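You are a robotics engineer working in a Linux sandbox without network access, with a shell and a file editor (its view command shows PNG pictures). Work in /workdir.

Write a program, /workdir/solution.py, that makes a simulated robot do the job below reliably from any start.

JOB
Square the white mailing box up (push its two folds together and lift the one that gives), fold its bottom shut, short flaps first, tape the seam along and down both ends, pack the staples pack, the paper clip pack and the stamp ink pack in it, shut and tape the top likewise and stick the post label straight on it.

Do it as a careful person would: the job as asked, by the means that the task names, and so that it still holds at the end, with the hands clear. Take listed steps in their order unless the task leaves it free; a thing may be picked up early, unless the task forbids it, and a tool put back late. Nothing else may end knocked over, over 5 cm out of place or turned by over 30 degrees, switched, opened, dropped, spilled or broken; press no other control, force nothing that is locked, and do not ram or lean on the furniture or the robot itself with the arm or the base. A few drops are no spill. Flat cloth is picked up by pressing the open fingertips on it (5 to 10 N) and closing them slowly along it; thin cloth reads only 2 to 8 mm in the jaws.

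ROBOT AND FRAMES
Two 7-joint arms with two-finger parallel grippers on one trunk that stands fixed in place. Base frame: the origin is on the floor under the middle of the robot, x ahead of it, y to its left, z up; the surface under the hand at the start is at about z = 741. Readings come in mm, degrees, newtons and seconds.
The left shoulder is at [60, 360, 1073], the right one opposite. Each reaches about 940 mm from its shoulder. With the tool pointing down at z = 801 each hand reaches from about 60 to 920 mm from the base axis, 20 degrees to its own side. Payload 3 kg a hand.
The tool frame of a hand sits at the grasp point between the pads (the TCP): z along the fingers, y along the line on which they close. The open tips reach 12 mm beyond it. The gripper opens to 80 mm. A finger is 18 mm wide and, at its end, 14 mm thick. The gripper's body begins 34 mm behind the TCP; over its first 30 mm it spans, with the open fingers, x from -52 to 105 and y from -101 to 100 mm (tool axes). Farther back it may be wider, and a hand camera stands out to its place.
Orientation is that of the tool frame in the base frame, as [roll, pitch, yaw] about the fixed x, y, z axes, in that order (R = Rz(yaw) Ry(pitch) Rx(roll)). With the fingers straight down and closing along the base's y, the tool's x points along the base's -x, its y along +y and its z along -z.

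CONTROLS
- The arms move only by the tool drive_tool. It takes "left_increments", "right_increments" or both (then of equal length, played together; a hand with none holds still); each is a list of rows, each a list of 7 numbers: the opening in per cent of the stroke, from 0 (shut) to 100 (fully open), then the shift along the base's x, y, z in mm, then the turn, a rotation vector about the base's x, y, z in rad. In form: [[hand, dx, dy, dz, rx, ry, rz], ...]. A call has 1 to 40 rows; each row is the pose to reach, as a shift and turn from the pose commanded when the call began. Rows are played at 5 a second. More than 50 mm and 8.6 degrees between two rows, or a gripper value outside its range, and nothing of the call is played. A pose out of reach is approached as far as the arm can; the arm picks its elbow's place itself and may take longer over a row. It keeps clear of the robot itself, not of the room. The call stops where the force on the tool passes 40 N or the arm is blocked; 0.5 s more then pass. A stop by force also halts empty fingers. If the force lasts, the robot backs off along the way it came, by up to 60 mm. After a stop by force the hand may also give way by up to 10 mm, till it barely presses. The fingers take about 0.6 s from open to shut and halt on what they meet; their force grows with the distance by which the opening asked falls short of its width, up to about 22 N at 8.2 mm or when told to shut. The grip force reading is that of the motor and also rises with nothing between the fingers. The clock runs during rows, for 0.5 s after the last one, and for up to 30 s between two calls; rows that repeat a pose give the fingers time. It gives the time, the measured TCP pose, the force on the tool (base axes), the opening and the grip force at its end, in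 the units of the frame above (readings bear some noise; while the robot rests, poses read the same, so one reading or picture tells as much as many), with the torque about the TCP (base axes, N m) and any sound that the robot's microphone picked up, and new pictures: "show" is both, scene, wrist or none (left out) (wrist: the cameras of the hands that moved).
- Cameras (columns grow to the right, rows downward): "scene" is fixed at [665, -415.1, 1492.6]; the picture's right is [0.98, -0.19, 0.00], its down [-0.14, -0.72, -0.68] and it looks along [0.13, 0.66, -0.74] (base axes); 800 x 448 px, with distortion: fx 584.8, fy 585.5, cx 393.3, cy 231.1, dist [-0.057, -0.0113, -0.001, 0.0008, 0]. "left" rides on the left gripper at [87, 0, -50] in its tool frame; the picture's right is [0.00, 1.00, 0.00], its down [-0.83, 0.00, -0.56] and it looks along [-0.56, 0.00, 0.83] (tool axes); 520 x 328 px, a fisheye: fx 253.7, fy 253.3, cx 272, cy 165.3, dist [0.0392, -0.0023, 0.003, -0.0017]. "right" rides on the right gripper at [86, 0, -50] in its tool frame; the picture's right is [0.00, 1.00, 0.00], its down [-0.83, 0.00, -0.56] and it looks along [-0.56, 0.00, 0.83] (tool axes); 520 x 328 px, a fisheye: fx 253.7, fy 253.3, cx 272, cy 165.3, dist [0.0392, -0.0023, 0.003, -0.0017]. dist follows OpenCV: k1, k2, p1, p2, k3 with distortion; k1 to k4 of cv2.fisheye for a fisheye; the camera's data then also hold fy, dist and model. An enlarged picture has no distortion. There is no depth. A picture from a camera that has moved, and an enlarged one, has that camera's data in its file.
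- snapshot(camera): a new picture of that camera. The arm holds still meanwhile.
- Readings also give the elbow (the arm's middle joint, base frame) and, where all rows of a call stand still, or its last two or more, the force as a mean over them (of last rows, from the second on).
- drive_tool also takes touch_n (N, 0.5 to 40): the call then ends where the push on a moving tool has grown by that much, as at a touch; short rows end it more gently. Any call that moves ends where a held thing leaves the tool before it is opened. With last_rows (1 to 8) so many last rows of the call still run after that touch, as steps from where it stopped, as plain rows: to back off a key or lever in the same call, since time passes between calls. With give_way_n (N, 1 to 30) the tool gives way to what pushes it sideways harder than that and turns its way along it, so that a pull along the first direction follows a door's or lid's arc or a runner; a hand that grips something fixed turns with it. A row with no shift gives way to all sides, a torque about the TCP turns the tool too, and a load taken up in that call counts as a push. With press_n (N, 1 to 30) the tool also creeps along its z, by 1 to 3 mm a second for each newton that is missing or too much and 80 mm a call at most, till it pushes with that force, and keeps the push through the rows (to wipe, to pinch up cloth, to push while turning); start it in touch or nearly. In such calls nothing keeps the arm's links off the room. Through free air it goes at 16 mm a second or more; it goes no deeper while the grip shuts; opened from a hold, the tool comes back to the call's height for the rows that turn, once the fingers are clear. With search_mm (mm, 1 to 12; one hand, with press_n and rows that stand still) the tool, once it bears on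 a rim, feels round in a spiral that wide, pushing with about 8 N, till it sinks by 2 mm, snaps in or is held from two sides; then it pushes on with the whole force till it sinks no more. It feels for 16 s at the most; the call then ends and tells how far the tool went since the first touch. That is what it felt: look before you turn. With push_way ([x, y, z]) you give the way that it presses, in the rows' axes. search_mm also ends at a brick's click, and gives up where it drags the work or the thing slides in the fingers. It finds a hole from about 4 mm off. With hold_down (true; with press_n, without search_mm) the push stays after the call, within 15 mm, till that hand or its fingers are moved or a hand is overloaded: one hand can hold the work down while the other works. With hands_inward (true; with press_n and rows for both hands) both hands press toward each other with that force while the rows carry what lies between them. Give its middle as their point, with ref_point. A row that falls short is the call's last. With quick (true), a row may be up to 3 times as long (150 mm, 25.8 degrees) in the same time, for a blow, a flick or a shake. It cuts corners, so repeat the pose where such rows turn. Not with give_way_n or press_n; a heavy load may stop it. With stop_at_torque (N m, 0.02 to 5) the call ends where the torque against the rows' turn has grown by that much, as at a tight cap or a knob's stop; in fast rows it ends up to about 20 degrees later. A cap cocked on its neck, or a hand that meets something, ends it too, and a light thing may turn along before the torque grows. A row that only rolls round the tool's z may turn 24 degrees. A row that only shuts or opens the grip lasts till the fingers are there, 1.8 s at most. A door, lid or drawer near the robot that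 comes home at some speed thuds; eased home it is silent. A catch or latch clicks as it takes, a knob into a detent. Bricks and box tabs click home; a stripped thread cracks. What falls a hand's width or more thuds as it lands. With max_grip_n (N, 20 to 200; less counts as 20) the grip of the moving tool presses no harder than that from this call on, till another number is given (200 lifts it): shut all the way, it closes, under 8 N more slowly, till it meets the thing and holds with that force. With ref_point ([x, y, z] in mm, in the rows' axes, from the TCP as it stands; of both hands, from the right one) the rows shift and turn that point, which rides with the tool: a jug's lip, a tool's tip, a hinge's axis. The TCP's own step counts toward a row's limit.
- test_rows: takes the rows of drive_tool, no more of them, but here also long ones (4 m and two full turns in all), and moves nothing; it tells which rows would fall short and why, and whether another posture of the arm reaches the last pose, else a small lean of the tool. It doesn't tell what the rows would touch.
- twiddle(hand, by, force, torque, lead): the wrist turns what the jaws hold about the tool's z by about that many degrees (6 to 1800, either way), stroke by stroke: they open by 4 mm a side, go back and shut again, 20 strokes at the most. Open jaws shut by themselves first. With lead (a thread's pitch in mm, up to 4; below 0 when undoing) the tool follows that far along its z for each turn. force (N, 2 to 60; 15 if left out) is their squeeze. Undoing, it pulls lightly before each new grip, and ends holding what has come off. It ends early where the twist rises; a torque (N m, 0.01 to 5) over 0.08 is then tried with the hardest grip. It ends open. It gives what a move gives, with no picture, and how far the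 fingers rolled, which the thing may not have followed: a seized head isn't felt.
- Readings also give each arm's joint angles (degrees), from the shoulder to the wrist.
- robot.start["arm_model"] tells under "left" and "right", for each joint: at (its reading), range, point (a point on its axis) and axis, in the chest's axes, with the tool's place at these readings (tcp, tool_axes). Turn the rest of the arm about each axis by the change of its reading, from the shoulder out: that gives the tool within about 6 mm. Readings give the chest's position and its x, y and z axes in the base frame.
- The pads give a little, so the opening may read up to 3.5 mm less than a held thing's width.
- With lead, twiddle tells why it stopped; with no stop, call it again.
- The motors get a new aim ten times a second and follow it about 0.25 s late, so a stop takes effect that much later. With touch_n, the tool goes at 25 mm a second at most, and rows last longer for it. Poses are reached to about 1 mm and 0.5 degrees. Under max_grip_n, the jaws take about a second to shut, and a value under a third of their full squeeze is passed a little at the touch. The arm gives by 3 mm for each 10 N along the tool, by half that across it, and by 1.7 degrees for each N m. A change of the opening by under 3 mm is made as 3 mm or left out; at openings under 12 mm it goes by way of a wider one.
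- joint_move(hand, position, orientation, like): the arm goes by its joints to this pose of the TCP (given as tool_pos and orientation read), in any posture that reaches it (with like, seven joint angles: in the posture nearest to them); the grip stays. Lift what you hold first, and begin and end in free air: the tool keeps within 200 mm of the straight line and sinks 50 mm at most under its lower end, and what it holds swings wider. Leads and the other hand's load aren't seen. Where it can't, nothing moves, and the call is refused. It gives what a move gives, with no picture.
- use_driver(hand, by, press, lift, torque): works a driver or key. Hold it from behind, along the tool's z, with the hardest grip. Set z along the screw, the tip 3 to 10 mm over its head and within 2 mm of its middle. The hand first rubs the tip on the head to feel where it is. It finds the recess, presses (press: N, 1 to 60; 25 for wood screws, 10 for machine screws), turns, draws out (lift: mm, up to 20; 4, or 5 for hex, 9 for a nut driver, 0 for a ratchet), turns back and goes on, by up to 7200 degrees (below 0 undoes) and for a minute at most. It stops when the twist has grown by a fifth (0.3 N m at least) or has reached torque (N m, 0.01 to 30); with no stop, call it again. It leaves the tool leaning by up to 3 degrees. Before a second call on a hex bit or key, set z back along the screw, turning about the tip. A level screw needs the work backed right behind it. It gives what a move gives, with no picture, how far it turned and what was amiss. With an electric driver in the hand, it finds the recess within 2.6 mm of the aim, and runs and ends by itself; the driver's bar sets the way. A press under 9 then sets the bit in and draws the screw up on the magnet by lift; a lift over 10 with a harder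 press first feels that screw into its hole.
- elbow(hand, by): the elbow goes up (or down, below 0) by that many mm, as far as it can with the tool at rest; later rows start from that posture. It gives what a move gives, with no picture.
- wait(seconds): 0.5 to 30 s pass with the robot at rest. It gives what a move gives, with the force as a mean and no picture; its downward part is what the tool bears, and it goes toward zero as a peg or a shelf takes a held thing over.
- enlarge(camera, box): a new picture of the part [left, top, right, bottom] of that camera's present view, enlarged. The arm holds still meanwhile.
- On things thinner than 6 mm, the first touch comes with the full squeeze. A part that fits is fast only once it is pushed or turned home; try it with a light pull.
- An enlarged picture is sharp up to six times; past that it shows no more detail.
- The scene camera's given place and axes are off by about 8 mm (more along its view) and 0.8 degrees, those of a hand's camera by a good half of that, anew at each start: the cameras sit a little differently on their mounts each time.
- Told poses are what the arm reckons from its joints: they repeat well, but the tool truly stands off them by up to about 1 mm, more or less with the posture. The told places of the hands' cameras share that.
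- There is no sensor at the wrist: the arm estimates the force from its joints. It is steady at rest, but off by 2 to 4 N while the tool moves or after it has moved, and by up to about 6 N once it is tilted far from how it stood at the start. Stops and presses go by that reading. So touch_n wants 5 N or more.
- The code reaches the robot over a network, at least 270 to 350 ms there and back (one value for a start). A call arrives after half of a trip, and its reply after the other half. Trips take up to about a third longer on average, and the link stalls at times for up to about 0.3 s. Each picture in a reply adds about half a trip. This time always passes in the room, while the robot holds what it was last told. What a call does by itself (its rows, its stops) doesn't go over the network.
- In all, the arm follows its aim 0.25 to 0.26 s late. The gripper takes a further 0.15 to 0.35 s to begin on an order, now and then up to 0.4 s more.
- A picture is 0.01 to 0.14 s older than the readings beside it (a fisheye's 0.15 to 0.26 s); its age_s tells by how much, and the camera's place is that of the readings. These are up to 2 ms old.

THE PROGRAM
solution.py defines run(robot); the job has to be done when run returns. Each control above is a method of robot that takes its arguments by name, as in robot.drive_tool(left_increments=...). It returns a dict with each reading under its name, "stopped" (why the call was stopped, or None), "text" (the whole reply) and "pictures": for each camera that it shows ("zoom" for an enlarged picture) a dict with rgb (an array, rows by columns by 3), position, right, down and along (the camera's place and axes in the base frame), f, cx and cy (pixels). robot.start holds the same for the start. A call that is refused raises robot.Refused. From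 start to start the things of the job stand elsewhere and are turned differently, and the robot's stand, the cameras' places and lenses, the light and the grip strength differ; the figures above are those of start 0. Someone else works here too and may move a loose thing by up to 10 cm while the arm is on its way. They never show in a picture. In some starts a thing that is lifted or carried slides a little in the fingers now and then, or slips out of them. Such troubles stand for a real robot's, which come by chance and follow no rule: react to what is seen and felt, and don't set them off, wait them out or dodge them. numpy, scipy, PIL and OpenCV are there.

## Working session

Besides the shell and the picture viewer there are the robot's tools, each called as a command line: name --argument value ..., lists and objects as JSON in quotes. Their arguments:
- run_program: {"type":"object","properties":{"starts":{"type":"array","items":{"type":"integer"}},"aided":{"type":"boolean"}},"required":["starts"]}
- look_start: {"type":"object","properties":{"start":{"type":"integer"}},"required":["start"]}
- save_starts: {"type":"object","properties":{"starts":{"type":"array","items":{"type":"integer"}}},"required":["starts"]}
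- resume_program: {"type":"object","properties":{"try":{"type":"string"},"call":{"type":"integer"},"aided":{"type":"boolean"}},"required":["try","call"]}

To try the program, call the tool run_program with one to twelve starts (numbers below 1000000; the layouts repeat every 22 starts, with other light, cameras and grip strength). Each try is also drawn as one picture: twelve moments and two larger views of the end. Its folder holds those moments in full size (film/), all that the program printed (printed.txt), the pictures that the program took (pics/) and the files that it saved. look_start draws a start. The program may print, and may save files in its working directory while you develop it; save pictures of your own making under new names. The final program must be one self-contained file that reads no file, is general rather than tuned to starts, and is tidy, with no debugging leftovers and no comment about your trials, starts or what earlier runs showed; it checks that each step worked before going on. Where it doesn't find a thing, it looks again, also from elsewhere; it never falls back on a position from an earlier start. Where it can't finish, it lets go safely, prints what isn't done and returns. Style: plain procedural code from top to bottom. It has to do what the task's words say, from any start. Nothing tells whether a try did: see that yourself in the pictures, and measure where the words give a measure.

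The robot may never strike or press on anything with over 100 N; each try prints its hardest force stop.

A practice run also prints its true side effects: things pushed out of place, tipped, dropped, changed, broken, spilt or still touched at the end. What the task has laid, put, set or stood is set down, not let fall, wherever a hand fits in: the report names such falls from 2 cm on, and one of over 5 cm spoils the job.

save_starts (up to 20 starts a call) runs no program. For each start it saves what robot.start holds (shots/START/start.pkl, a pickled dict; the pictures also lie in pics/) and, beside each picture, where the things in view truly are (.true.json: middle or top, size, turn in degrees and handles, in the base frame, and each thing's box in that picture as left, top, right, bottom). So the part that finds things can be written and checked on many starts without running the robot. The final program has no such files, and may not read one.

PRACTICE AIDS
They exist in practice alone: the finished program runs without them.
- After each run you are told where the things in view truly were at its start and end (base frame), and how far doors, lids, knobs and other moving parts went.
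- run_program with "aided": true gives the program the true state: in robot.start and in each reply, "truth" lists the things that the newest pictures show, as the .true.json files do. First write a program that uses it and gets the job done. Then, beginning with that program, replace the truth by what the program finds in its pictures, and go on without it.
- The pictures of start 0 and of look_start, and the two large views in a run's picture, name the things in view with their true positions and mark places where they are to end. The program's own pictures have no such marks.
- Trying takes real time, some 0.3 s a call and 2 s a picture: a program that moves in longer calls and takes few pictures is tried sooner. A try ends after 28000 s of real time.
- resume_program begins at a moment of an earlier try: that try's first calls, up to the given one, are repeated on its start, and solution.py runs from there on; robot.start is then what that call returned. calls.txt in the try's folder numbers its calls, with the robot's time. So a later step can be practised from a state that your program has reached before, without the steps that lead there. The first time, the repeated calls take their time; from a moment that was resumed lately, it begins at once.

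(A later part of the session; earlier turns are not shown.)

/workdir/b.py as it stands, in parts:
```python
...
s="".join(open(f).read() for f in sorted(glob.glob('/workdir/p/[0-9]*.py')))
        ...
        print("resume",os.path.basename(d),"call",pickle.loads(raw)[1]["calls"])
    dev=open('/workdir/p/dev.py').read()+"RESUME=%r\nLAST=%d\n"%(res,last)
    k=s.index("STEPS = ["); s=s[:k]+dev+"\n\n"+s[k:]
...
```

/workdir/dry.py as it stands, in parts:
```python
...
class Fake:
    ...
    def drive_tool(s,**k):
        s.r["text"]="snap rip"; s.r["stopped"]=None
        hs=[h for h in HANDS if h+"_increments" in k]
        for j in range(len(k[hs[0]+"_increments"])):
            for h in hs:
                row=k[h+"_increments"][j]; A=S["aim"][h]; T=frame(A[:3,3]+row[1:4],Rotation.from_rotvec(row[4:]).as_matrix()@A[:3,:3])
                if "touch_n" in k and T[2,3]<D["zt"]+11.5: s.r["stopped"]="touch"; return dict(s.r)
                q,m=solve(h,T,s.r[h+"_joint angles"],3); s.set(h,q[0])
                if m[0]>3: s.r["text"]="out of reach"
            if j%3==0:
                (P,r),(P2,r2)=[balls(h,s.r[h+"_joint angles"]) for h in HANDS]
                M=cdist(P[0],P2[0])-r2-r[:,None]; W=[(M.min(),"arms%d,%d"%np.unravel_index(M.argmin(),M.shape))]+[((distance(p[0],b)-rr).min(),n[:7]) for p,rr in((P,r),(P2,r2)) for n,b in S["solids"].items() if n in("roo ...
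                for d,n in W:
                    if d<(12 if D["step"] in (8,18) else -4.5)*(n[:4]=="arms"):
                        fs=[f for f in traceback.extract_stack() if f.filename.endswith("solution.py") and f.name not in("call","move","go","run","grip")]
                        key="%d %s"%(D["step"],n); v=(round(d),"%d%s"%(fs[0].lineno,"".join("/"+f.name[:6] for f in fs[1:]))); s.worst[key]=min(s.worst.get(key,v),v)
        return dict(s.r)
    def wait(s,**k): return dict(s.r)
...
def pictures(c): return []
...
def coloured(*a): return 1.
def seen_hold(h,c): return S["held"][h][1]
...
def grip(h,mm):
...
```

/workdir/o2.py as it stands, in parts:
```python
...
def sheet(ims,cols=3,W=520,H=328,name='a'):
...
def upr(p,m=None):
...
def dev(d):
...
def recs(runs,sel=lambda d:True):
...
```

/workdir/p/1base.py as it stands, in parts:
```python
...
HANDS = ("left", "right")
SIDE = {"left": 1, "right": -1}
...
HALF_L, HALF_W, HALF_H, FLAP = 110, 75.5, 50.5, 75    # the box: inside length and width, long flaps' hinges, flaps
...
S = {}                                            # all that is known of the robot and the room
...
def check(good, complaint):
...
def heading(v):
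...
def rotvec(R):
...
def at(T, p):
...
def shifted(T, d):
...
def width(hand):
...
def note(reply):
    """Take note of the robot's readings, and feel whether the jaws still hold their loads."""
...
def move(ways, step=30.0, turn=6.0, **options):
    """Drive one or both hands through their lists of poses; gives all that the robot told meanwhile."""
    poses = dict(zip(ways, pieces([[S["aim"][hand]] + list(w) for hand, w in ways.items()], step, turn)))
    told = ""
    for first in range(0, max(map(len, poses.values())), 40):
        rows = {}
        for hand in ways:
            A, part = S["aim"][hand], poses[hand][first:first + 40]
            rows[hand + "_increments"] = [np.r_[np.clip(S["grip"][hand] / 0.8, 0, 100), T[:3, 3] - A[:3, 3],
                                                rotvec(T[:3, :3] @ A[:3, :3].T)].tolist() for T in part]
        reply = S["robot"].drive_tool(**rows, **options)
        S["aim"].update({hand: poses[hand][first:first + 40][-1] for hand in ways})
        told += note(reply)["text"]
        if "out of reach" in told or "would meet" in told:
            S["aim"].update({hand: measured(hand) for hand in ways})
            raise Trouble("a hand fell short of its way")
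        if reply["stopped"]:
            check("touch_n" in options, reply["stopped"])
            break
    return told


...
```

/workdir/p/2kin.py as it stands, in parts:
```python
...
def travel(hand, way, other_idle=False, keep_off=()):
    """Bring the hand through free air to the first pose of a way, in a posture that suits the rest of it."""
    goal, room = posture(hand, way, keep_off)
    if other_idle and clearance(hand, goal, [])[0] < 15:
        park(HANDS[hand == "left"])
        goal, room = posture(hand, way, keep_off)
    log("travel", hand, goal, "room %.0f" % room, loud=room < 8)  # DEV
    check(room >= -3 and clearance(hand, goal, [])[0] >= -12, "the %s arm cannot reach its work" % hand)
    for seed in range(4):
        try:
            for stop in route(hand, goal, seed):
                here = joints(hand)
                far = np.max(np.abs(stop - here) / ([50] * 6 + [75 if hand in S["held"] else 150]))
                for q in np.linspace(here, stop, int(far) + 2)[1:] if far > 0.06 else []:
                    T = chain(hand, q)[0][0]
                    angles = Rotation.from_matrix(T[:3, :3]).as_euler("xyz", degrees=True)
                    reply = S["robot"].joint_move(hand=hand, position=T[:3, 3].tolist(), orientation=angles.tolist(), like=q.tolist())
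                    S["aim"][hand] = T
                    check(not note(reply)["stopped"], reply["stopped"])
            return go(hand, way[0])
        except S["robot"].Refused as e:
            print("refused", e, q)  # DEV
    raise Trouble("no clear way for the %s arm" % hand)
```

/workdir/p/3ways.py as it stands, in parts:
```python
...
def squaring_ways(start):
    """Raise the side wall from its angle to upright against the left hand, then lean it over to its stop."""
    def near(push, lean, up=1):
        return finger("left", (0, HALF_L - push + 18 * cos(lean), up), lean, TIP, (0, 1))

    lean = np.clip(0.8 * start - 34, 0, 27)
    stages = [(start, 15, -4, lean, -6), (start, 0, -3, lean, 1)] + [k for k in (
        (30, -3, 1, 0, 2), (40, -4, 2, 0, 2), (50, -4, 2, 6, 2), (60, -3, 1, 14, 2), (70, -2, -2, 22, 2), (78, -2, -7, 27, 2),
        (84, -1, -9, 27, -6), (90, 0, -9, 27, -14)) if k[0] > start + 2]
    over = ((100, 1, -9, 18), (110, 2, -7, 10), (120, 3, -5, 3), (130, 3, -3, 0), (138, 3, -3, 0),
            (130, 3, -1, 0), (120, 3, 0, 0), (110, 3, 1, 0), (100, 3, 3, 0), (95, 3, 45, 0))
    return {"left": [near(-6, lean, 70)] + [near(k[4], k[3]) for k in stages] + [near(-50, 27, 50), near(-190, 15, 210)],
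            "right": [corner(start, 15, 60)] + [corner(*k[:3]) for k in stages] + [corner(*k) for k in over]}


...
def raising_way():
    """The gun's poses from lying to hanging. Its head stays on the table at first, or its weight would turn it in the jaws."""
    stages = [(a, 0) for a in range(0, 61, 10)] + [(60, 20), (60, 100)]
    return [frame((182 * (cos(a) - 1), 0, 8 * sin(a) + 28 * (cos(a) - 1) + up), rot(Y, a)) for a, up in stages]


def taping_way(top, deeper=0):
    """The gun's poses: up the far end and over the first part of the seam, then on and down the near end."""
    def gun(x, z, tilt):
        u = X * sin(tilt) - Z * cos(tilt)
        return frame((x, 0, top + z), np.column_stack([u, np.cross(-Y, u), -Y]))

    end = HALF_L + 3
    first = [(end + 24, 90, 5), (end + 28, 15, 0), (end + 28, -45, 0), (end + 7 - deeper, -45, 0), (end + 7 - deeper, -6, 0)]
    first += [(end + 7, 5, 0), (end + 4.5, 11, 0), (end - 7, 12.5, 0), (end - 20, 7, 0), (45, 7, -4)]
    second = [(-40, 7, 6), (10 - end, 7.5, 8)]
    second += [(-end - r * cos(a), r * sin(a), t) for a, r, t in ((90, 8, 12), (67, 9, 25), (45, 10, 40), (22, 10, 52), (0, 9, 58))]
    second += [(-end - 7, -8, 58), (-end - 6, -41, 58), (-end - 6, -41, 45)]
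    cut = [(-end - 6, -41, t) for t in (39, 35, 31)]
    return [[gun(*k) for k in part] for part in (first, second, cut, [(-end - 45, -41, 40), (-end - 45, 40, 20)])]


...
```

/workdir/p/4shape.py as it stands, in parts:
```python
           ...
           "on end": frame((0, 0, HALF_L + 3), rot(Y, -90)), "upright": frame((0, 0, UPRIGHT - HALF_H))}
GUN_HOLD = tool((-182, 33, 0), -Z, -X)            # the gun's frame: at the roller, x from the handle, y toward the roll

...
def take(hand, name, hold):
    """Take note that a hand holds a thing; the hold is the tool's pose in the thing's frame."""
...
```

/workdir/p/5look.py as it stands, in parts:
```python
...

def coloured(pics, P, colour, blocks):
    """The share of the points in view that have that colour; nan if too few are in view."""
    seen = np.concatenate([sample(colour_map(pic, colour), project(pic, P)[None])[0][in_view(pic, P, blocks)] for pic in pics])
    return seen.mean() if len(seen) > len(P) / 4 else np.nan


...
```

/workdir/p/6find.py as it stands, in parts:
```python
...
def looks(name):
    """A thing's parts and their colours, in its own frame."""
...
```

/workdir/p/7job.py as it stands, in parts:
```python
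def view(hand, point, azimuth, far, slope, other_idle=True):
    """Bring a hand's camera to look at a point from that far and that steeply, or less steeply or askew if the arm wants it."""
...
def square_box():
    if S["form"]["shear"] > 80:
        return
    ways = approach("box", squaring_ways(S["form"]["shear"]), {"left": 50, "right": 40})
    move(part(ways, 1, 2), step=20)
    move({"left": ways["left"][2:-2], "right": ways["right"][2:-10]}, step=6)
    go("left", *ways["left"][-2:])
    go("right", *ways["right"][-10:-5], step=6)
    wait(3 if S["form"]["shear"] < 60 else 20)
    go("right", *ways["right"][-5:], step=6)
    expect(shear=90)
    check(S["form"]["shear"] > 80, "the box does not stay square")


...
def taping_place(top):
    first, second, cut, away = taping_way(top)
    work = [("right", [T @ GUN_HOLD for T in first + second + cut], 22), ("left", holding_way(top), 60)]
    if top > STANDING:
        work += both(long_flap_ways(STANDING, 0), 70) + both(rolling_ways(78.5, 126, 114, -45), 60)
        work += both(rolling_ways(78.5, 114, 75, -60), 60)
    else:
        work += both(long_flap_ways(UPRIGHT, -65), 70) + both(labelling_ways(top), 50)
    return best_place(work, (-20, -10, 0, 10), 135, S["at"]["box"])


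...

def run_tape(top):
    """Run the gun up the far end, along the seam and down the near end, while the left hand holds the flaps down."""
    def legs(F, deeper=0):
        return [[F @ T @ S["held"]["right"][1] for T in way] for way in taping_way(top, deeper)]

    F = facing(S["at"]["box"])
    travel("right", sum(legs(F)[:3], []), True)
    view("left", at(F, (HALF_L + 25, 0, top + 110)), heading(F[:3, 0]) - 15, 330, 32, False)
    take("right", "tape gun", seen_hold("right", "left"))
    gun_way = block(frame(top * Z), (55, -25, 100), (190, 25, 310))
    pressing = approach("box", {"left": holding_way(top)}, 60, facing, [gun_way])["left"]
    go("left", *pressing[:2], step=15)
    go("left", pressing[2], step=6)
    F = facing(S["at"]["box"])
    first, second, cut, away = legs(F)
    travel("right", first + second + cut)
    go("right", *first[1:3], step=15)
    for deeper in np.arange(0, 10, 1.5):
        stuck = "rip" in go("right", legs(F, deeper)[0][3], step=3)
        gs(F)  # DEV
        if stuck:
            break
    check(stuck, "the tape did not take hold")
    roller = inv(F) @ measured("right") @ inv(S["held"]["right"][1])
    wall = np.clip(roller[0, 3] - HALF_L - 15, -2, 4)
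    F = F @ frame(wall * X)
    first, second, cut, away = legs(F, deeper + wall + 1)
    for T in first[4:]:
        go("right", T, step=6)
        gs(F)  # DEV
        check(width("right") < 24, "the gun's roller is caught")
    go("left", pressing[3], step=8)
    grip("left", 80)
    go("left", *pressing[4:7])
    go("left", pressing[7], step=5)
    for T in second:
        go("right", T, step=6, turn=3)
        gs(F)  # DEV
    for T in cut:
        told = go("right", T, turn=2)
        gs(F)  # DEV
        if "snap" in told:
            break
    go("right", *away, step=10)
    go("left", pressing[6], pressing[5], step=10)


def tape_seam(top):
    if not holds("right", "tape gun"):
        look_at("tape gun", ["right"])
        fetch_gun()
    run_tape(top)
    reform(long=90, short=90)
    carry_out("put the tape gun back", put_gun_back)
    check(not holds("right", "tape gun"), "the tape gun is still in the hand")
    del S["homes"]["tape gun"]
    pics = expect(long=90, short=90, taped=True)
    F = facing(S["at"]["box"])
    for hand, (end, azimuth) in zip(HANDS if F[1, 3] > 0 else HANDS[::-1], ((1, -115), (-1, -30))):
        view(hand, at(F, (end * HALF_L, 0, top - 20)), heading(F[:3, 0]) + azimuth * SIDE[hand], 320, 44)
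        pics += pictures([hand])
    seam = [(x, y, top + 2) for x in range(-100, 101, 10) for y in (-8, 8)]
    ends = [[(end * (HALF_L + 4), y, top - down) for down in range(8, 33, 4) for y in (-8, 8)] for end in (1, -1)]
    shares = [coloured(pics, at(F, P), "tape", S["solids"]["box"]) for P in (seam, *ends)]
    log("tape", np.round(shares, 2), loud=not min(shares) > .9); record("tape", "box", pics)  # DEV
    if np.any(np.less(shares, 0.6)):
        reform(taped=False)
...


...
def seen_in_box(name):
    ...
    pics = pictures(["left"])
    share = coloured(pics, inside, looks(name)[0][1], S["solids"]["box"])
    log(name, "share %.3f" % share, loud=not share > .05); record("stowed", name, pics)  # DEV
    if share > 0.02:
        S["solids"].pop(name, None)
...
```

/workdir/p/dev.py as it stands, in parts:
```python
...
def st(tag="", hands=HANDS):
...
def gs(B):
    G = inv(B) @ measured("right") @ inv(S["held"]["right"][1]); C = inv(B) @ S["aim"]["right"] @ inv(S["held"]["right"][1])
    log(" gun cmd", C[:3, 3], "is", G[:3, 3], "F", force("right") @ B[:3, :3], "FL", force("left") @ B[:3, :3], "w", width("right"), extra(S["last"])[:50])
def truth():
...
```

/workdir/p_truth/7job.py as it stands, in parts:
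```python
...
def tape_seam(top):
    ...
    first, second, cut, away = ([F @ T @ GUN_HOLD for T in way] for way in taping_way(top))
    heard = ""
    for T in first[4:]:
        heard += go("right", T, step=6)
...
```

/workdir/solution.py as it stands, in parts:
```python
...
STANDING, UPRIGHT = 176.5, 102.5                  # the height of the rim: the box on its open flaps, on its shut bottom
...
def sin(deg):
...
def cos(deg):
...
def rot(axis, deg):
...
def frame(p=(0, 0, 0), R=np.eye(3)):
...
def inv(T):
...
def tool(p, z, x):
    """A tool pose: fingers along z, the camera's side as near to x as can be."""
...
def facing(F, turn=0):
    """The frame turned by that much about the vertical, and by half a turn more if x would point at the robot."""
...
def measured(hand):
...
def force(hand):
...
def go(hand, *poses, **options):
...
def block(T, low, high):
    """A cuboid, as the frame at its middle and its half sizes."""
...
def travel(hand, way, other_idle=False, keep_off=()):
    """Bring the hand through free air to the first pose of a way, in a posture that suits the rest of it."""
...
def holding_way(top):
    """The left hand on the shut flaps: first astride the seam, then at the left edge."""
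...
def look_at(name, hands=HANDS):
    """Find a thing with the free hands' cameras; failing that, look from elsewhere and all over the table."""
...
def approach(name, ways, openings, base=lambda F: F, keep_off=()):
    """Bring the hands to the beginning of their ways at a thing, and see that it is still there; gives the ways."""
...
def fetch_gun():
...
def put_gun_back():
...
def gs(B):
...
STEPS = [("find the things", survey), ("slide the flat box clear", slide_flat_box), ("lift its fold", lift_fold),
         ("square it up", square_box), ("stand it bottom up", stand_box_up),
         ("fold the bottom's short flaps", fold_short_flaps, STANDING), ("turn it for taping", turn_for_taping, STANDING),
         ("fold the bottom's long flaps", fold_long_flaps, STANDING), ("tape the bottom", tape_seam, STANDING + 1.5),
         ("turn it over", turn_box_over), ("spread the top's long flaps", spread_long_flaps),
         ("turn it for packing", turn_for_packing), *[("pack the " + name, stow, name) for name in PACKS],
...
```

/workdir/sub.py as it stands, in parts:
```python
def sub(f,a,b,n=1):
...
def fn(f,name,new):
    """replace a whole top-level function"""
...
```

```bash
cd /workdir
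grep -h "ger_force" /dev/null; cat > x.py <<'E'
from sub import *
f='p/1base.py'
sub(f,"gives all that the robot told meanwhile.","gives the sounds heard meanwhile.")
sub(f,'''    told = ""
''','''    heard = ""
''')
sub(f,'''        told += note(reply)["text"]
        if "out of reach" in told or "would meet" in told:''','''        heard += str(note(reply).get("heard", ""))
        if "out of reach" in reply["text"] or "would meet" in reply["text"]:''')
sub(f,"    return told","    return heard")
sub('dry.py','s.r["text"]="snap rip"; s.r["stopped"]=None','s.r["text"]=s.r["heard"]="snap rip"; s.r["stopped"]=None')
sub('p/dev.py','''"w", width("right"), extra''','''"w", width("right"), "M %.2f" % (np.array(S["last"]["right_ft_torque"]) @ B[:3, 1]), "t %.2f" % np.degrees(rotvec(C[:3, :3].T @ G[:3, :3])[2]), extra''')
f='p/3ways.py'
sub(f,"((90, 8, 12), (67, 9, 25), (45, 10, 40), (22, 10, 52), (0, 9, 58))","((90, 8, 14), (67, 9, 32), (45, 10, 50), (22, 10, 68), (0, 9, 80))")
sub(f,"[(-end - 7, -8, 58), (-end - 6, -41, 58), (-end - 6, -41, 45)]","[(-end - 7, -8, 80), (-end - 7, -41, 80), (-end - 6, -41, 45)]")
E
python3 x.py && python3 b.py see && timeout 500 python3 dry.py 0 7 8 11 13 15 2 9; cat > t.py <<'E'
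exec(open('o2.py').read())
for d,pics in recs(['63','62'],lambda d:d['kind']=='held' and d['step']==8 and d['call']<275): print(d['id'],d['last']['right_finger_force'],d['last'].get('heard'),end='; ')
E
python3 t.py
```

```text
 0 step 20 tilt 34 room 13 {} []
 7 step 20 tilt 61 room 6 {} []
 8 step 20 tilt 34 room 14 {} []
11 step 20 tilt 32 room 6 {} []
13 step 20 tilt 36 room 6 {} []
15 step 20 tilt 60 room 12 {} []
 2 step 20 tilt 34 room 14 {} []
 9 step 20 tilt 36 room 12 {} []
63_0 29 21.9 None; 63_1 29 37.8 None; 63_11 30 35.7 None; 63_2 33 34.0 None; 63_3 29 39.2 None; 63_5 30 32.9 None; 63_6 33 25.4 None; 63_8 29 24.1 None; 62_0 29 21.8 None; 62_0 33 22.2 snap; 62_4 29 27.0 None; 62_7 30 42.3 None; 
```

```bash
cd /workdir && cat > exp/f1.py <<'E'

def tape_seam(top):
    global GUN_HOLD
    pressing = approach("box", {"left": holding_way(top)}, 60, facing, [block(frame(top * Z), (55, -25, 100), (190, 25, 310))])["left"]
    go("left", *pressing[:2], step=15); go("left", pressing[2], step=6)
    F = facing(S["at"]["box"])
    def gun(x, y, z, tilt):
        u = X * sin(tilt) - Z * cos(tilt)
        return F @ frame((x, y, top + z), np.column_stack([u, np.cross(-Y, u), -Y])) @ S["held"]["right"][1]
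    def row(y, z, tilt, xs):
        out = "y%d t%d:" % (y, tilt)
        go("right", gun(135, y, z, tilt), step=15)
        for x in xs:
            h = go("right", gun(x, y, z, tilt), step=3)
            G = inv(F) @ measured("right") @ inv(S["held"]["right"][1])
            out += " %g>%.1f F%.1f M%.2f w%.1f%s|" % (x, G[0, 3] - x, force("right") @ F[:3, 0], np.array(S["last"]["right_ft_torque"]) @ F[:3, 1], width("right"), h)
        print(out)
    for u, lean in ((-182, 0), (-174, 14)):
        GUN_HOLD = tool((u, 33, 0), rot(Y, lean) @ -Z, -X)
        look_at("tape gun", ["right"]); fetch_gun(); print("hold", u, lean, S["last"]["right_finger_force"])
        travel("right", [gun(137, -45, 90, 0), gun(137, -45, -45, 0), gun(137, -45, -45, -20)])
        go("right", gun(141, -45, 15, 0))
        for tilt in (0, -30):
            try:
                row(-45, -45, tilt, (130, 122, 119, 116, 112, 106)); go("right", gun(135, -45, -45, tilt), step=6)
            except Trouble as e: print(e)
        if lean:
            row(0, -45, 0, (130, 123, 122, 121, 120, 119, 118, 117, 115))
            for z in (-35, -25, -15, -6):
                h = go("right", gun(115, 0, z, 0), step=6); gs(F); print(z, h, width("right"))
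            break
        go("right", gun(141, -45, -45, 0), gun(141, -45, 90, 0)); put_gun_back()
STEPS[8] = ("tape", tape_seam, STANDING + 1.5)
E
python3 b.py see last=8 63_0 8 && cat exp/f1.py >> solution.py && python3 -m py_compile solution.py
```

```text
resume 063_start0 call 217
```

resume_program --try "063_start0" --call 217 --aided true

```text
start 0: the program ran to its end; ended at 585 s after 73 calls; force stops 0; side effects: ct box back bottom is still touched; ct box front bottom is still touched; ct gun is still touched; picture: runs/064_start0/film.png
truly, at the start (base frame, mm): white mailing box middle [712.0, 249.0, 742.0], turned -83.0 degrees; staples pack middle [644.0, 546.0, 766.0], turned -72.0 degrees; white mailing box inside top [668.0, 244.0, 819.0], turned -83.0 degrees; paper clip pack middle [731.0, 568.0, 764.0], turned -82.0 degrees; stamp ink pack middle [711.0, 465.0, 767.0], turned 12.0 degrees; post label middle [859.0, -61.0, 816.0], turned -76.0 degrees; white mailing box back bottom flap middle [642.0, 90.0, 751.0], turned to 0.0 degrees (shut 90.0, open 0.0); white mailing box right bottom flap middle [650.0, 55.0, 745.0], turned to -0.0 degrees (shut 90.0, open 0.0); white mailing box left bottom flap middle [624.0, 274.0, 749.0], turned to 0.0 degrees (shut 90.0, open 0.0); order board middle [698.0, 518.0, 745.0], turned -76.0 degrees; white mailing box front bottom flap middle [624.0, 238.0, 742.0], turned to 0.0 degrees (shut 90.0, open 0.0); white mailing box back wall middle [730.0, 100.0, 751.0], turned to 178.0 degrees (shut 90.0, open 0.0); white mailing box right wall middle [734.0, 65.0, 745.0], turned to 2.0 degrees (shut 90.0, open 0.0); white mailing box left wall middle [708.0, 284.0, 749.0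], turned to 2.0 degrees (shut 90.0, open 0.0); white mailing box right top flap middle [819.0, 76.0, 745.0], turned to -0.0 degrees (shut 90.0, open 0.0); white mailing box back top flap middle [818.0, 111.0, 751.0], turned to 0.0 degrees (shut 90.0, open 0.0)
truly, at the end (base frame, mm): white mailing box middle [568.0, 123.0, 867.0], turned -1.0 degrees; staples pack middle [644.0, 546.0, 766.0], turned -72.0 degrees; white mailing box inside top [569.0, 200.0, 912.0], turned -1.0 degrees; paper clip pack middle [731.0, 568.0, 764.0], turned -82.0 degrees; stamp ink pack middle [711.0, 465.0, 767.0], turned 12.0 degrees; post label middle [859.0, -61.0, 816.0], turned -76.0 degrees; white mailing box left bottom flap middle [499.0, 199.0, 912.0], turned to 92.6 degrees (shut 90.0, open 0.0); white mailing box front bottom flap middle [569.0, 161.0, 917.0], turned to 90.4 degrees (shut 90.0, open 0.0); white mailing box back bottom flap middle [576.0, 238.0, 917.0], turned to 90.4 degrees (shut 90.0, open 0.0); white mailing box left wall middle [460.0, 201.0, 867.0], turned to 87.5 degrees (shut 90.0, open 0.0); white mailing box back wall middle [576.0, 276.0, 867.0], turned to 92.5 degrees (shut 90.0, open 0.0); white mailing box right bottom flap middle [646.0, 200.0, 912.0], turned to 92.9 degrees (shut 90.0, open 0.0); white mailing box left top flap middle [460.0, 201.0, 782.0], turned to -0.0 degrees (shut 90.0, open 0.0); white mailing box right wall middle [684.0, 198.0, 867.0], turned to 87.5 degrees (shut 90.0, open 0.0); red tape gun middle [740.0, 183.0, 931.0], turned -82.0 degrees; white mailing box front top flap middle [568.0, 123.0, 778.0], turned to 0.9 degrees (shut 90.0, open 0.0)
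truly, parts that move: white mailing box back bottom flap turns from 90 (shut) to 0 (open) degrees: 0 at the start, 0 to 90.4 on the way, 90.4 at the end; white mailing box right bottom flap turns from 90 (shut) to 0 (open) degrees: -0 at the start, -0.1 to 153.1 on the way, 92.9 at the end; white mailing box left bottom flap turns from 90 (shut) to 0 (open) degrees: 0 at the start, 0 to 152.7 on the way, 92.6 at the end; white mailing box front bottom flap turns from 90 (shut) to 0 (open) degrees: 0 at the start, 0 to 90.4 on the way, 90.4 at the end; white mailing box back wall turns from 90 (shut) to 0 (open) degrees: 178 at the start, 45 to 178 on the way, 92.5 at the end; white mailing box right wall turns from 90 (shut) to 0 (open) degrees: 2 at the start, 2 to 135 on the way, 87.5 at the end; white mailing box left wall turns from 90 (shut) to 0 (open) degrees: 2 at the start, 2 to 135 on the way, 87.5 at the end; white mailing box right top flap turns from 90 (shut) to 0 (open) degrees: -0 at the start, -0 to -0 on the way, -0 at the end
hold -182 0 22.3
solution.py:1717: UserWarning: Gimbal lock detected. Setting third angle to zero since it is not possible to uniquely determine all angles.
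  step(*arguments)
y-45 t0: 130>-0.3 F-0.7 M0.40 w22.1| 122>2.2 F1.0 M0.03 w22.1| 119>5.0 F2.3 M-0.37 w22.1| 116>5.4 F2.8 M-0.25 w22.2| 112>6.3 F3.9 M-0.56 w22.4| 106>6.8 F2.4 M-0.53 w23.0|
a hand fell short of its way
hold -174 14 22.3
y-45 t0: 130>0.1 F-0.6 M0.34 w22.1| 122>2.7 F-0.2 M0.02 w22.1| 119>4.6 F1.7 M-0.38 w22.1| 116>6.6 F1.9 M-0.22 w22.1| 112>6.9 F3.7 M-0.56 w22.6| 106>6.9 F4.4 M-0.45 w23.0|
a hand fell short of its way
y0 t0: 130>-2.3 F-0.3 M0.21 w22.1| 123>-1.9 F-0.5 M0.25 w22.1| 122>-1.2 F0.2 M0.09 w22.1| 121>-0.7 F-0.5 M0.07 w22.1| 120>-0.6 F-0.2 M-0.05 w22.1| 119>-0.0 F-0.0 M-0.05 w22.1| 118>0.1 F-0.2 M-0.07 w22.1| 117>-0.1 F0.1 M-0.20 w22.1| 115>0.7 F0.8 M-0.24 w22.1|
-35  22.1
-25  22.1
-15  22.2
-6  22.2
end: step 8 calls 290 clock 585 real 170
```

```bash
cd /workdir
cat > t.py <<'E'
exec(open('o2.py').read())
ims=[]
for d,pics in recs(['63'],lambda d:d['kind']=='fail' and d['call']-3 in (312,226,287,429,456,117)):
    g=d['T'].get('red tape gun'); T=measured('right')
    print(d['id'],d['call']-3,'tcp',T[:3,3]-d['zt']*Z,'tilt %.0f'%np.degrees(np.arcsin(T[2,0])),{k:g[k] for k in g if k in('centre','yaw','tilt')} if g else None,'home',S['homes'].get('tape gun',np.eye(4))[:3,3],S['at']['tape gun'][:3,3])
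    if d['call']-3 in (429,456,117): ims+=[upr(p) for p in pics]
sheet(ims)
for d,pics in recs(['63','62'],lambda d:d['kind']=='tape'):
    F=facing(S['at']['box']); top=178 if d['step']==8 else 104
    ends = [[(end * (HALF_L + 4), y, top - down) for down in range(14, 43, 4) for y in (-8, 8)] for end in (1, -1)]
    print(d['id'],[round(float(coloured([p],at(F,P),'tape',S['solids']['box'])),2) for p,P in zip(pics[2:],ends)],end='; ')
E
python3 t.py; echo; awk '/== 2 /,/== 4/' runs/063_start2/log.txt | grep -v "^ \|^$" | cut -c1-200
```

```text
63_0 37 312 tcp [ 730.9 -154.5  171. ] tilt 54 {'centre': [688.0, -120.0, 770.0], 'yaw': -72.0, 'tilt': 0} home [ 736.  -339.3  769.5] [ 721.3 -265.2  769.5]
63_11 32 287 tcp [ 599.5 -463.3  183. ] tilt 61 {'centre': [543.0, -359.0, 767.0], 'yaw': -83.0, 'tilt': 0} home [ 552.4 -644.1  767.1] [ 558.8 -553.5  767.1]
63_11 51 429 tcp [ 596.4 -440.9  325.5] tilt 53 {'centre': [775.0, -301.0, 787.0], 'yaw': -130.0, 'tilt': 90} home [ 552.4 -642.4  767.1] [ 577.5 -551.8  767.1]
63_11 61 456 tcp [ 531.5 -362.   261. ] tilt -0 {'centre': [775.0, -301.0, 787.0], 'yaw': -130.0, 'tilt': 90} home [ 552.4 -642.4  767.1] [ 577.5 -551.8  767.1]
63_2 19 117 tcp [669.6 -29.3 160.3] tilt -0 None home [0. 0. 0.] [ 669.3 -509.1  760.5]
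63_6 29 226 tcp [ 574.8 -411.2   82.9] tilt 17 {'centre': [587.0, -449.0, 761.0], 'yaw': -92.0, 'tilt': 0} home [ 534.1 -592.   760.9] [ 533.9 -583.7  760.9]
63_0 32 [0.0, 0.0]; 63_0 44 [0.0, 0.0]; 63_0 52 [1.0, 0.0]; 63_1 32 [1.0, 0.98]; 63_1 40 [1.0, 1.0]; 63_1 48 [1.0, 0.99]; 63_1 56 [1.0, 0.97]; 63_11 38 [1.0, 0.95]; 63_11 46 [1.0, 0.96]; 63_2 36 [1.0, 1.0]; 63_2 74 [1.0, 0.95]; 63_3 32 [1.0, 1.0]; 63_3 40 [1.0, 1.0]; 63_3 48 [1.0, 1.0]; 63_3 56 [1.0, 1.0]; 63_5 33 [1.0, 0.99]; 63_5 73 [1.0, 0.92]; 63_6 36 [0.95, 0.96]; 63_6 44 [1.0, 0.95]; 63_6 52 [1.0, 0.98]; 63_8 32 [0.0, 1.0]; 63_8 40 [0.0, 1.0]; 63_8 48 [1.0, 1.0]; 63_8 86 [0.0, 0.89]; 63_8 94 [1.0, 0.99]; 62_4 32 [1.0, 1.0]; 62_4 70 [1.0, 0.97]; 
82  == 2 lift its fold call 82 clock 150 real 162 cpu 28
83  travel left [ 28.5  29.9 -14.2 118.2  12.8  33.3 -76.1] room 36
86  travel right [ 53.6  48.8 -43.5 100.1  43.1  49.3  71.7] room 34
92    check box rec 16 0.72 moved [1.  0.9 0. ] err [-0.4  0.9  0.5 -0.5] [ 2. -0. -0. -0.  0.] [ 0. -0.  0. -0.  0.]
95  felt [np.float64(0.5), np.float64(0.10000000000002274)]
99  travel left [ 20.9   2.4  -0.4 121.1   3.2  53.4 -41.3] room 38
102  travel right [ 24.6   6.5  -0.7 115.9   3.3  54.7 -42. ] room 58
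106    locate box rec 17 0.73 moved [-0.4  0.2 -0. ] err [-0.8  0.1  0.5 -0.5] [25. -0. -0. -0. -0.] [ 0. -0.  0. -0. -0.]
106  == 3 square it up call 106 clock 203 real 207 cpu 31
107  travel left [ 57.6  41.4 -43.6 115.3  43.9  41.2 -95.5] room 36
110  travel right [ 13.4  33.8   1.5 102.8  27.7  44.6 -14. ] room 46
115    check box rec 18 0.63 moved [0.3 0.9 0.1] err [-0.4  1.1  0.5 -0.4] [25.  0. -0. -0. -0.] [ 0.  0. -0. -0. -0.]
117 !!   ! 117 drive_tool stopped in row 34 (right hand): the force on the tool passed its limit at 40 N (the readings are from after the stop); the commanded pose is now the measured on
117    File "solution.py", line 1717, in carry_out
<run_path>.Trouble: stopped in row 34 (right hand): the force on the tool passed its limit at 40 N (the readings are from after the stop); the commanded pose is now the measured one
117  at call 117 L [631.  214.9 747. ] F[-0.3  1.2  0.9] w50.0 R [669.6 -29.3 891.3] F[-0.7 -3.2 -0.2] w40.8 stopped in row 34 (right hand): the force on the tool passed its limit at 40 N (the reading
120  baw=100 lw=80 rw=80
122  travel right [ 19.8   6.5   4.1 116.2   2.6  54.3 -41.5] room 58
125  travel left [ 21.    2.6  -0.4 121.3   3.2  53.1 -41.4] room 38
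130    locate box rec 20 0.72 moved [ 0.1 29.9 -1.1] err [-1.   0.7  0.5  0.4] [29. -0.  0. -0. -0.] [-0. -0.  0. -0.  0.]
131  travel left [ 53.7  39.2 -41.9 117.4  41.9  39.3 -98.5] room 33
134  travel right [ 15.2  32.7   3.  103.6  26.8  43.3  -9.3] room 39
139    check box rec 21 0.67 moved [ 1.4  0.6 -0.3] err [0.4 1.4 0.5 0.1] [29.  0.  0. -0. -0.] [-0.  0.  0. -0. -0.]
146  travel right [ 28.6  12.6   2.4 101.4   2.4  63.1 -42.6] room 73
149  travel left [-20.6 -11.4  32.  128.6  10.1  58.4 -45.6] room 35
154    locate box rec 22 0.68 moved [-3.7 -8.9 -3.9] err [-0.7 -0.6  0.5  0.4] [90. -0.  0. -0. -0.] [ 0.  0.  0. -0. -0.]
154  == 4 stand it bottom up call 154 clock 300 real 304 cpu 37
```

View /workdir/v/a.png

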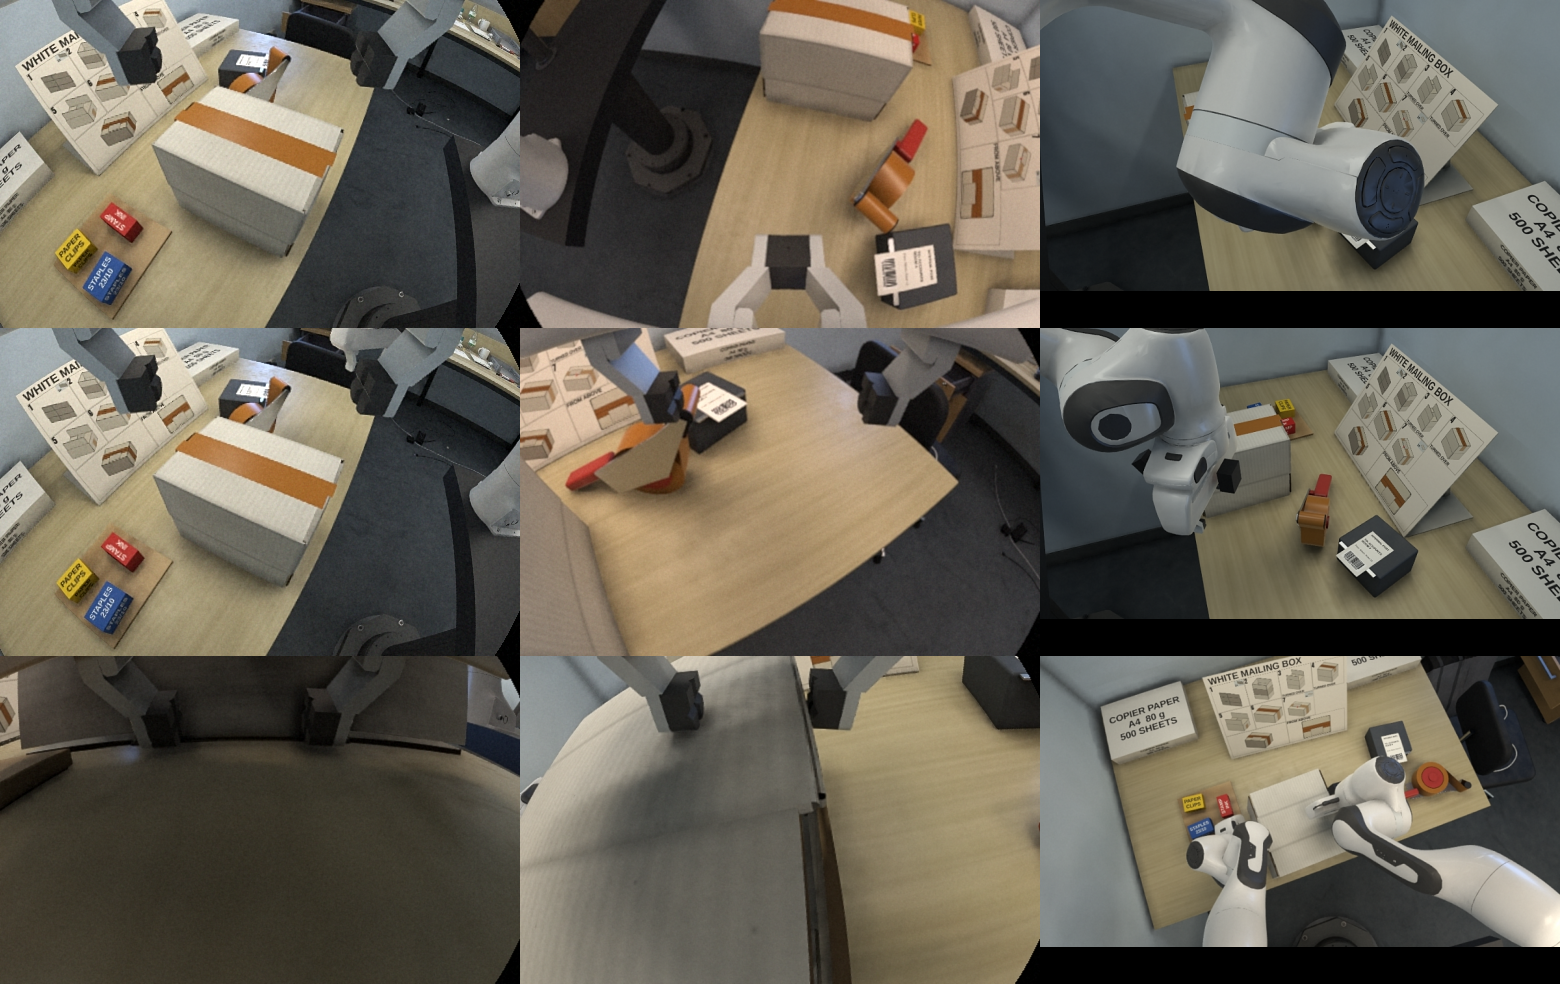

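```bash
cd /workdir && cat > x.py <<'E'
from sub import *
f='p/3ways.py'
sub(f,"(78, -2, -7, 27, 2),\n        (84, -1, -9, 27, -6), (90, 0, -9, 27, -14))","(78, -2, -5, 27, 2),\n        (84, -1, -7, 27, -6), (90, 0, -7.5, 27, -14))")
sub(f,"over = ((100, 1, -9, 18), (110, 2, -7, 10)","over = ((100, 1, -7.5, 18), (110, 2, -6.5, 10)")
sub(f,"182 * (cos(a) - 1)","175 * (cos(a) - 1)")
sub('p/4shape.py',"(-182, 33, 0)","(-175, 33, 0)")
fn(f,'taping_way','''
def gun_at(x, z, tilt):
    """The hanging gun with its roller in the seam's plane."""
    u = X * sin(tilt) - Z * cos(tilt)
    return frame((x, 0, z), np.column_stack([u, np.cross(-Y, u), -Y]))


def taping_way(top):
    """The gun's poses: to the far end, up it and onto the seam, on and down the near end, into the cut, and away."""
    end = HALF_L + 3
    onto = [(end + 24, 90, 5), (end + 28, 15, 5), (end + 28, -45, 5), (end + 7, -45, 5)]
    first = [(end + 6, -6, 2), (end + 7, 5, 0), (end + 4.5, 11, 0), (end - 7, 12.5, 0), (end - 20, 7, 0), (45, 7, -4)]
    second = [(-40, 7, 6), (10 - end, 7.5, 8)]
    second += [(-end - r * cos(a), r * sin(a), t) for a, r, t in ((90, 8, 14), (67, 9, 30), (45, 10, 48), (22, 10, 64), (0, 10, 75))]
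    second += [(-end - 9, -8, 75), (-end - 8, -41, 75), (-end - 5, -41, 78), (-end - 7, -41, 60), (-end - 6, -41, 45)]
    cut = [(-end - 6, -41, t) for t in (39, 35, 31)]
    away = [(-end - 35, -41, 40), (-end - 35, 40, 20)]
    return [[gun_at(x, top + z, tilt) for x, z, tilt in leg] for leg in (onto, first, second, cut, away)]
''')
f='p/7job.py'
sub(f,'''    first, second, cut, away = taping_way(top)
    work = [("right", [T @ GUN_HOLD for T in first + second + cut], 22)''','''    work = [("right", [T @ GUN_HOLD for leg in taping_way(top) for T in leg], 22)''')
fn(f,'run_tape','''
def run_tape(top):
    """Run the gun up the far end, along the seam and down the near end, while the left hand holds the flaps down."""
    def legs(F):
        return [[F @ T @ S["held"]["right"][1] for T in leg] for leg in taping_way(top)]

    F = facing(S["at"]["box"])
    travel("right", sum(legs(F), []), True)
    view("left", at(F, (HALF_L + 25, 0, top + 110)), heading(F[:3, 0]) - 15, 330, 32, False)
    take("right", "tape gun", seen_hold("right", "left"))
    gun_way = block(frame(top * Z), (55, -25, 100), (190, 25, 310))
    pressing = approach("box", {"left": holding_way(top)}, 60, facing, [gun_way])["left"]
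    go("left", *pressing[:2], step=15)
    go("left", pressing[2], step=6)
    F = facing(S["at"]["box"])
    travel("right", sum(legs(F), []))
    go("right", *legs(F)[0][:-1], step=15)
    heard = go("right", legs(F)[0][-1], step=3)
    gs(F)  # DEV
    roller = inv(F) @ measured("right") @ inv(S["held"]["right"][1])
    F = F @ frame(np.clip(roller[0, 3] - HALF_L - 15, -2, 4) * X)
    onto, first, second, cut, away = legs(F)
    for dab in (4, 8, 12, 16, 20):
        if "rip" not in heard:
            heard = go("right", *[shifted(onto[-1], k * dab * F[:3, 0]) for k in (1, -1, -1, 0)], step=2 * dab)
            gs(F)  # DEV
    check("rip" in heard, "the tape did not take hold")
    for T in first:
        go("right", T, step=6)
        gs(F)  # DEV
        check(width("right") < 24, "the gun's roller is caught")
    go("left", pressing[3], step=8)
    grip("left", 80)
    go("left", *pressing[4:7])
    go("left", pressing[7], step=5)
    for T in second:  # DEV
        go("right", T, step=6, turn=3); gs(F)  # DEV
    second = second[-1:]  # DEV
    go("right", *second, step=6, turn=3)
    for T in cut:
        heard = go("right", T, turn=2)
        gs(F)  # DEV
        if "snap" in heard:
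            break
    go("right", *away, step=10)
    go("left", pressing[6], pressing[5], step=10)
''')
sub(f,'''    for T in second:  # DEV
        go("right", T, step=6, turn=3); gs(F)  # DEV
    second = second[-1:]  # DEV
    go("right", *second, step=6, turn=3)
''','''    for T in second:
        go("right", T, step=6, turn=3)
        gs(F)  # DEV
''')
sub(f,'''    for hand, (end, azimuth) in zip(HANDS if F[1, 3] > 0 else HANDS[::-1], ((1, -115), (-1, -30))):
        view(hand, at(F, (end * HALF_L, 0, top - 20)), heading(F[:3, 0]) + azimuth * SIDE[hand], 320, 44)
        pics += pictures([hand])
    seam = [(x, y, top + 2) for x in range(-100, 101, 10) for y in (-8, 8)]
    ends = [[(end * (HALF_L + 4), y, top - down) for down in range(8, 33, 4) for y in (-8, 8)] for end in (1, -1)]
    shares = [coloured(pics, at(F, P), "tape", S["solids"]["box"]) for P in (seam, *ends)]
''','''    shares = [coloured(pics, at(F, list(product(range(-100, 101, 10), (-8, 8), [top + 2]))), "tape")]
    for hand, (end, azimuth) in zip(HANDS if F[1, 3] > 0 else HANDS[::-1], ((1, -115), (-1, -30))):
        tab = at(F, list(product([end * (HALF_L + 4)], (-8, 8), top - np.arange(14, 43, 4))))
        view(hand, tab[0], heading(F[:3, 0]) + azimuth * SIDE[hand], 320, 44)
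        pics += pictures([hand])
        shares.append(coloured(pics[-1:], tab, "tape"))
''')
sub(f,'''looks(name)[0][1], S["solids"]["box"])''','''looks(name)[0][1])''')
sub('p/5look.py','''def coloured(pics, P, colour, blocks):
    """The share of the points in view that have that colour; nan if too few are in view."""''','''def coloured(pics, P, colour):
    """The share of points in or on the box that have that colour; nan if too few are in view."""
    blocks = S["solids"]["box"]''')
sub(f,'''    go("left", *ways["left"][-2:])
''','''    st("square")  # DEV
    go("left", *ways["left"][-2:])
''')
sub(f,'''    wait(3 if S''','''    st("over")  # DEV
    wait(3 if S''')
sub('p/2kin.py','''                    angles = Rotation.from_matrix(T[:3, :3]).as_euler("xyz", degrees=True)
''','''                    angles = np.array([heading(T[2, 2:0:-1]), -np.degrees(np.arcsin(np.clip(T[2, 0], -1, 1))), heading(T[:, 0])])
''')
sub('p/2kin.py','''                    angles = np.array([heading(T[2, 2:0:-1]), -np.degrees(np.arcsin(np.clip(T[2, 0], -1, 1))), heading(T[:, 0])])
''','''                    angles = Rotation.from_matrix(T[:3, :3]).as_euler("xyz", degrees=True)
''')
E
python3 x.py && python3 b.py see && timeout 500 python3 dry.py 0 7 8 13
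```

```text
 0 step 20 tilt 33 room 13 {} []
 7 step 20 tilt 31 room 6 {} []
 8 step 20 tilt 34 room 14 {} []
13 step 20 tilt 36 room 6 {} []
```

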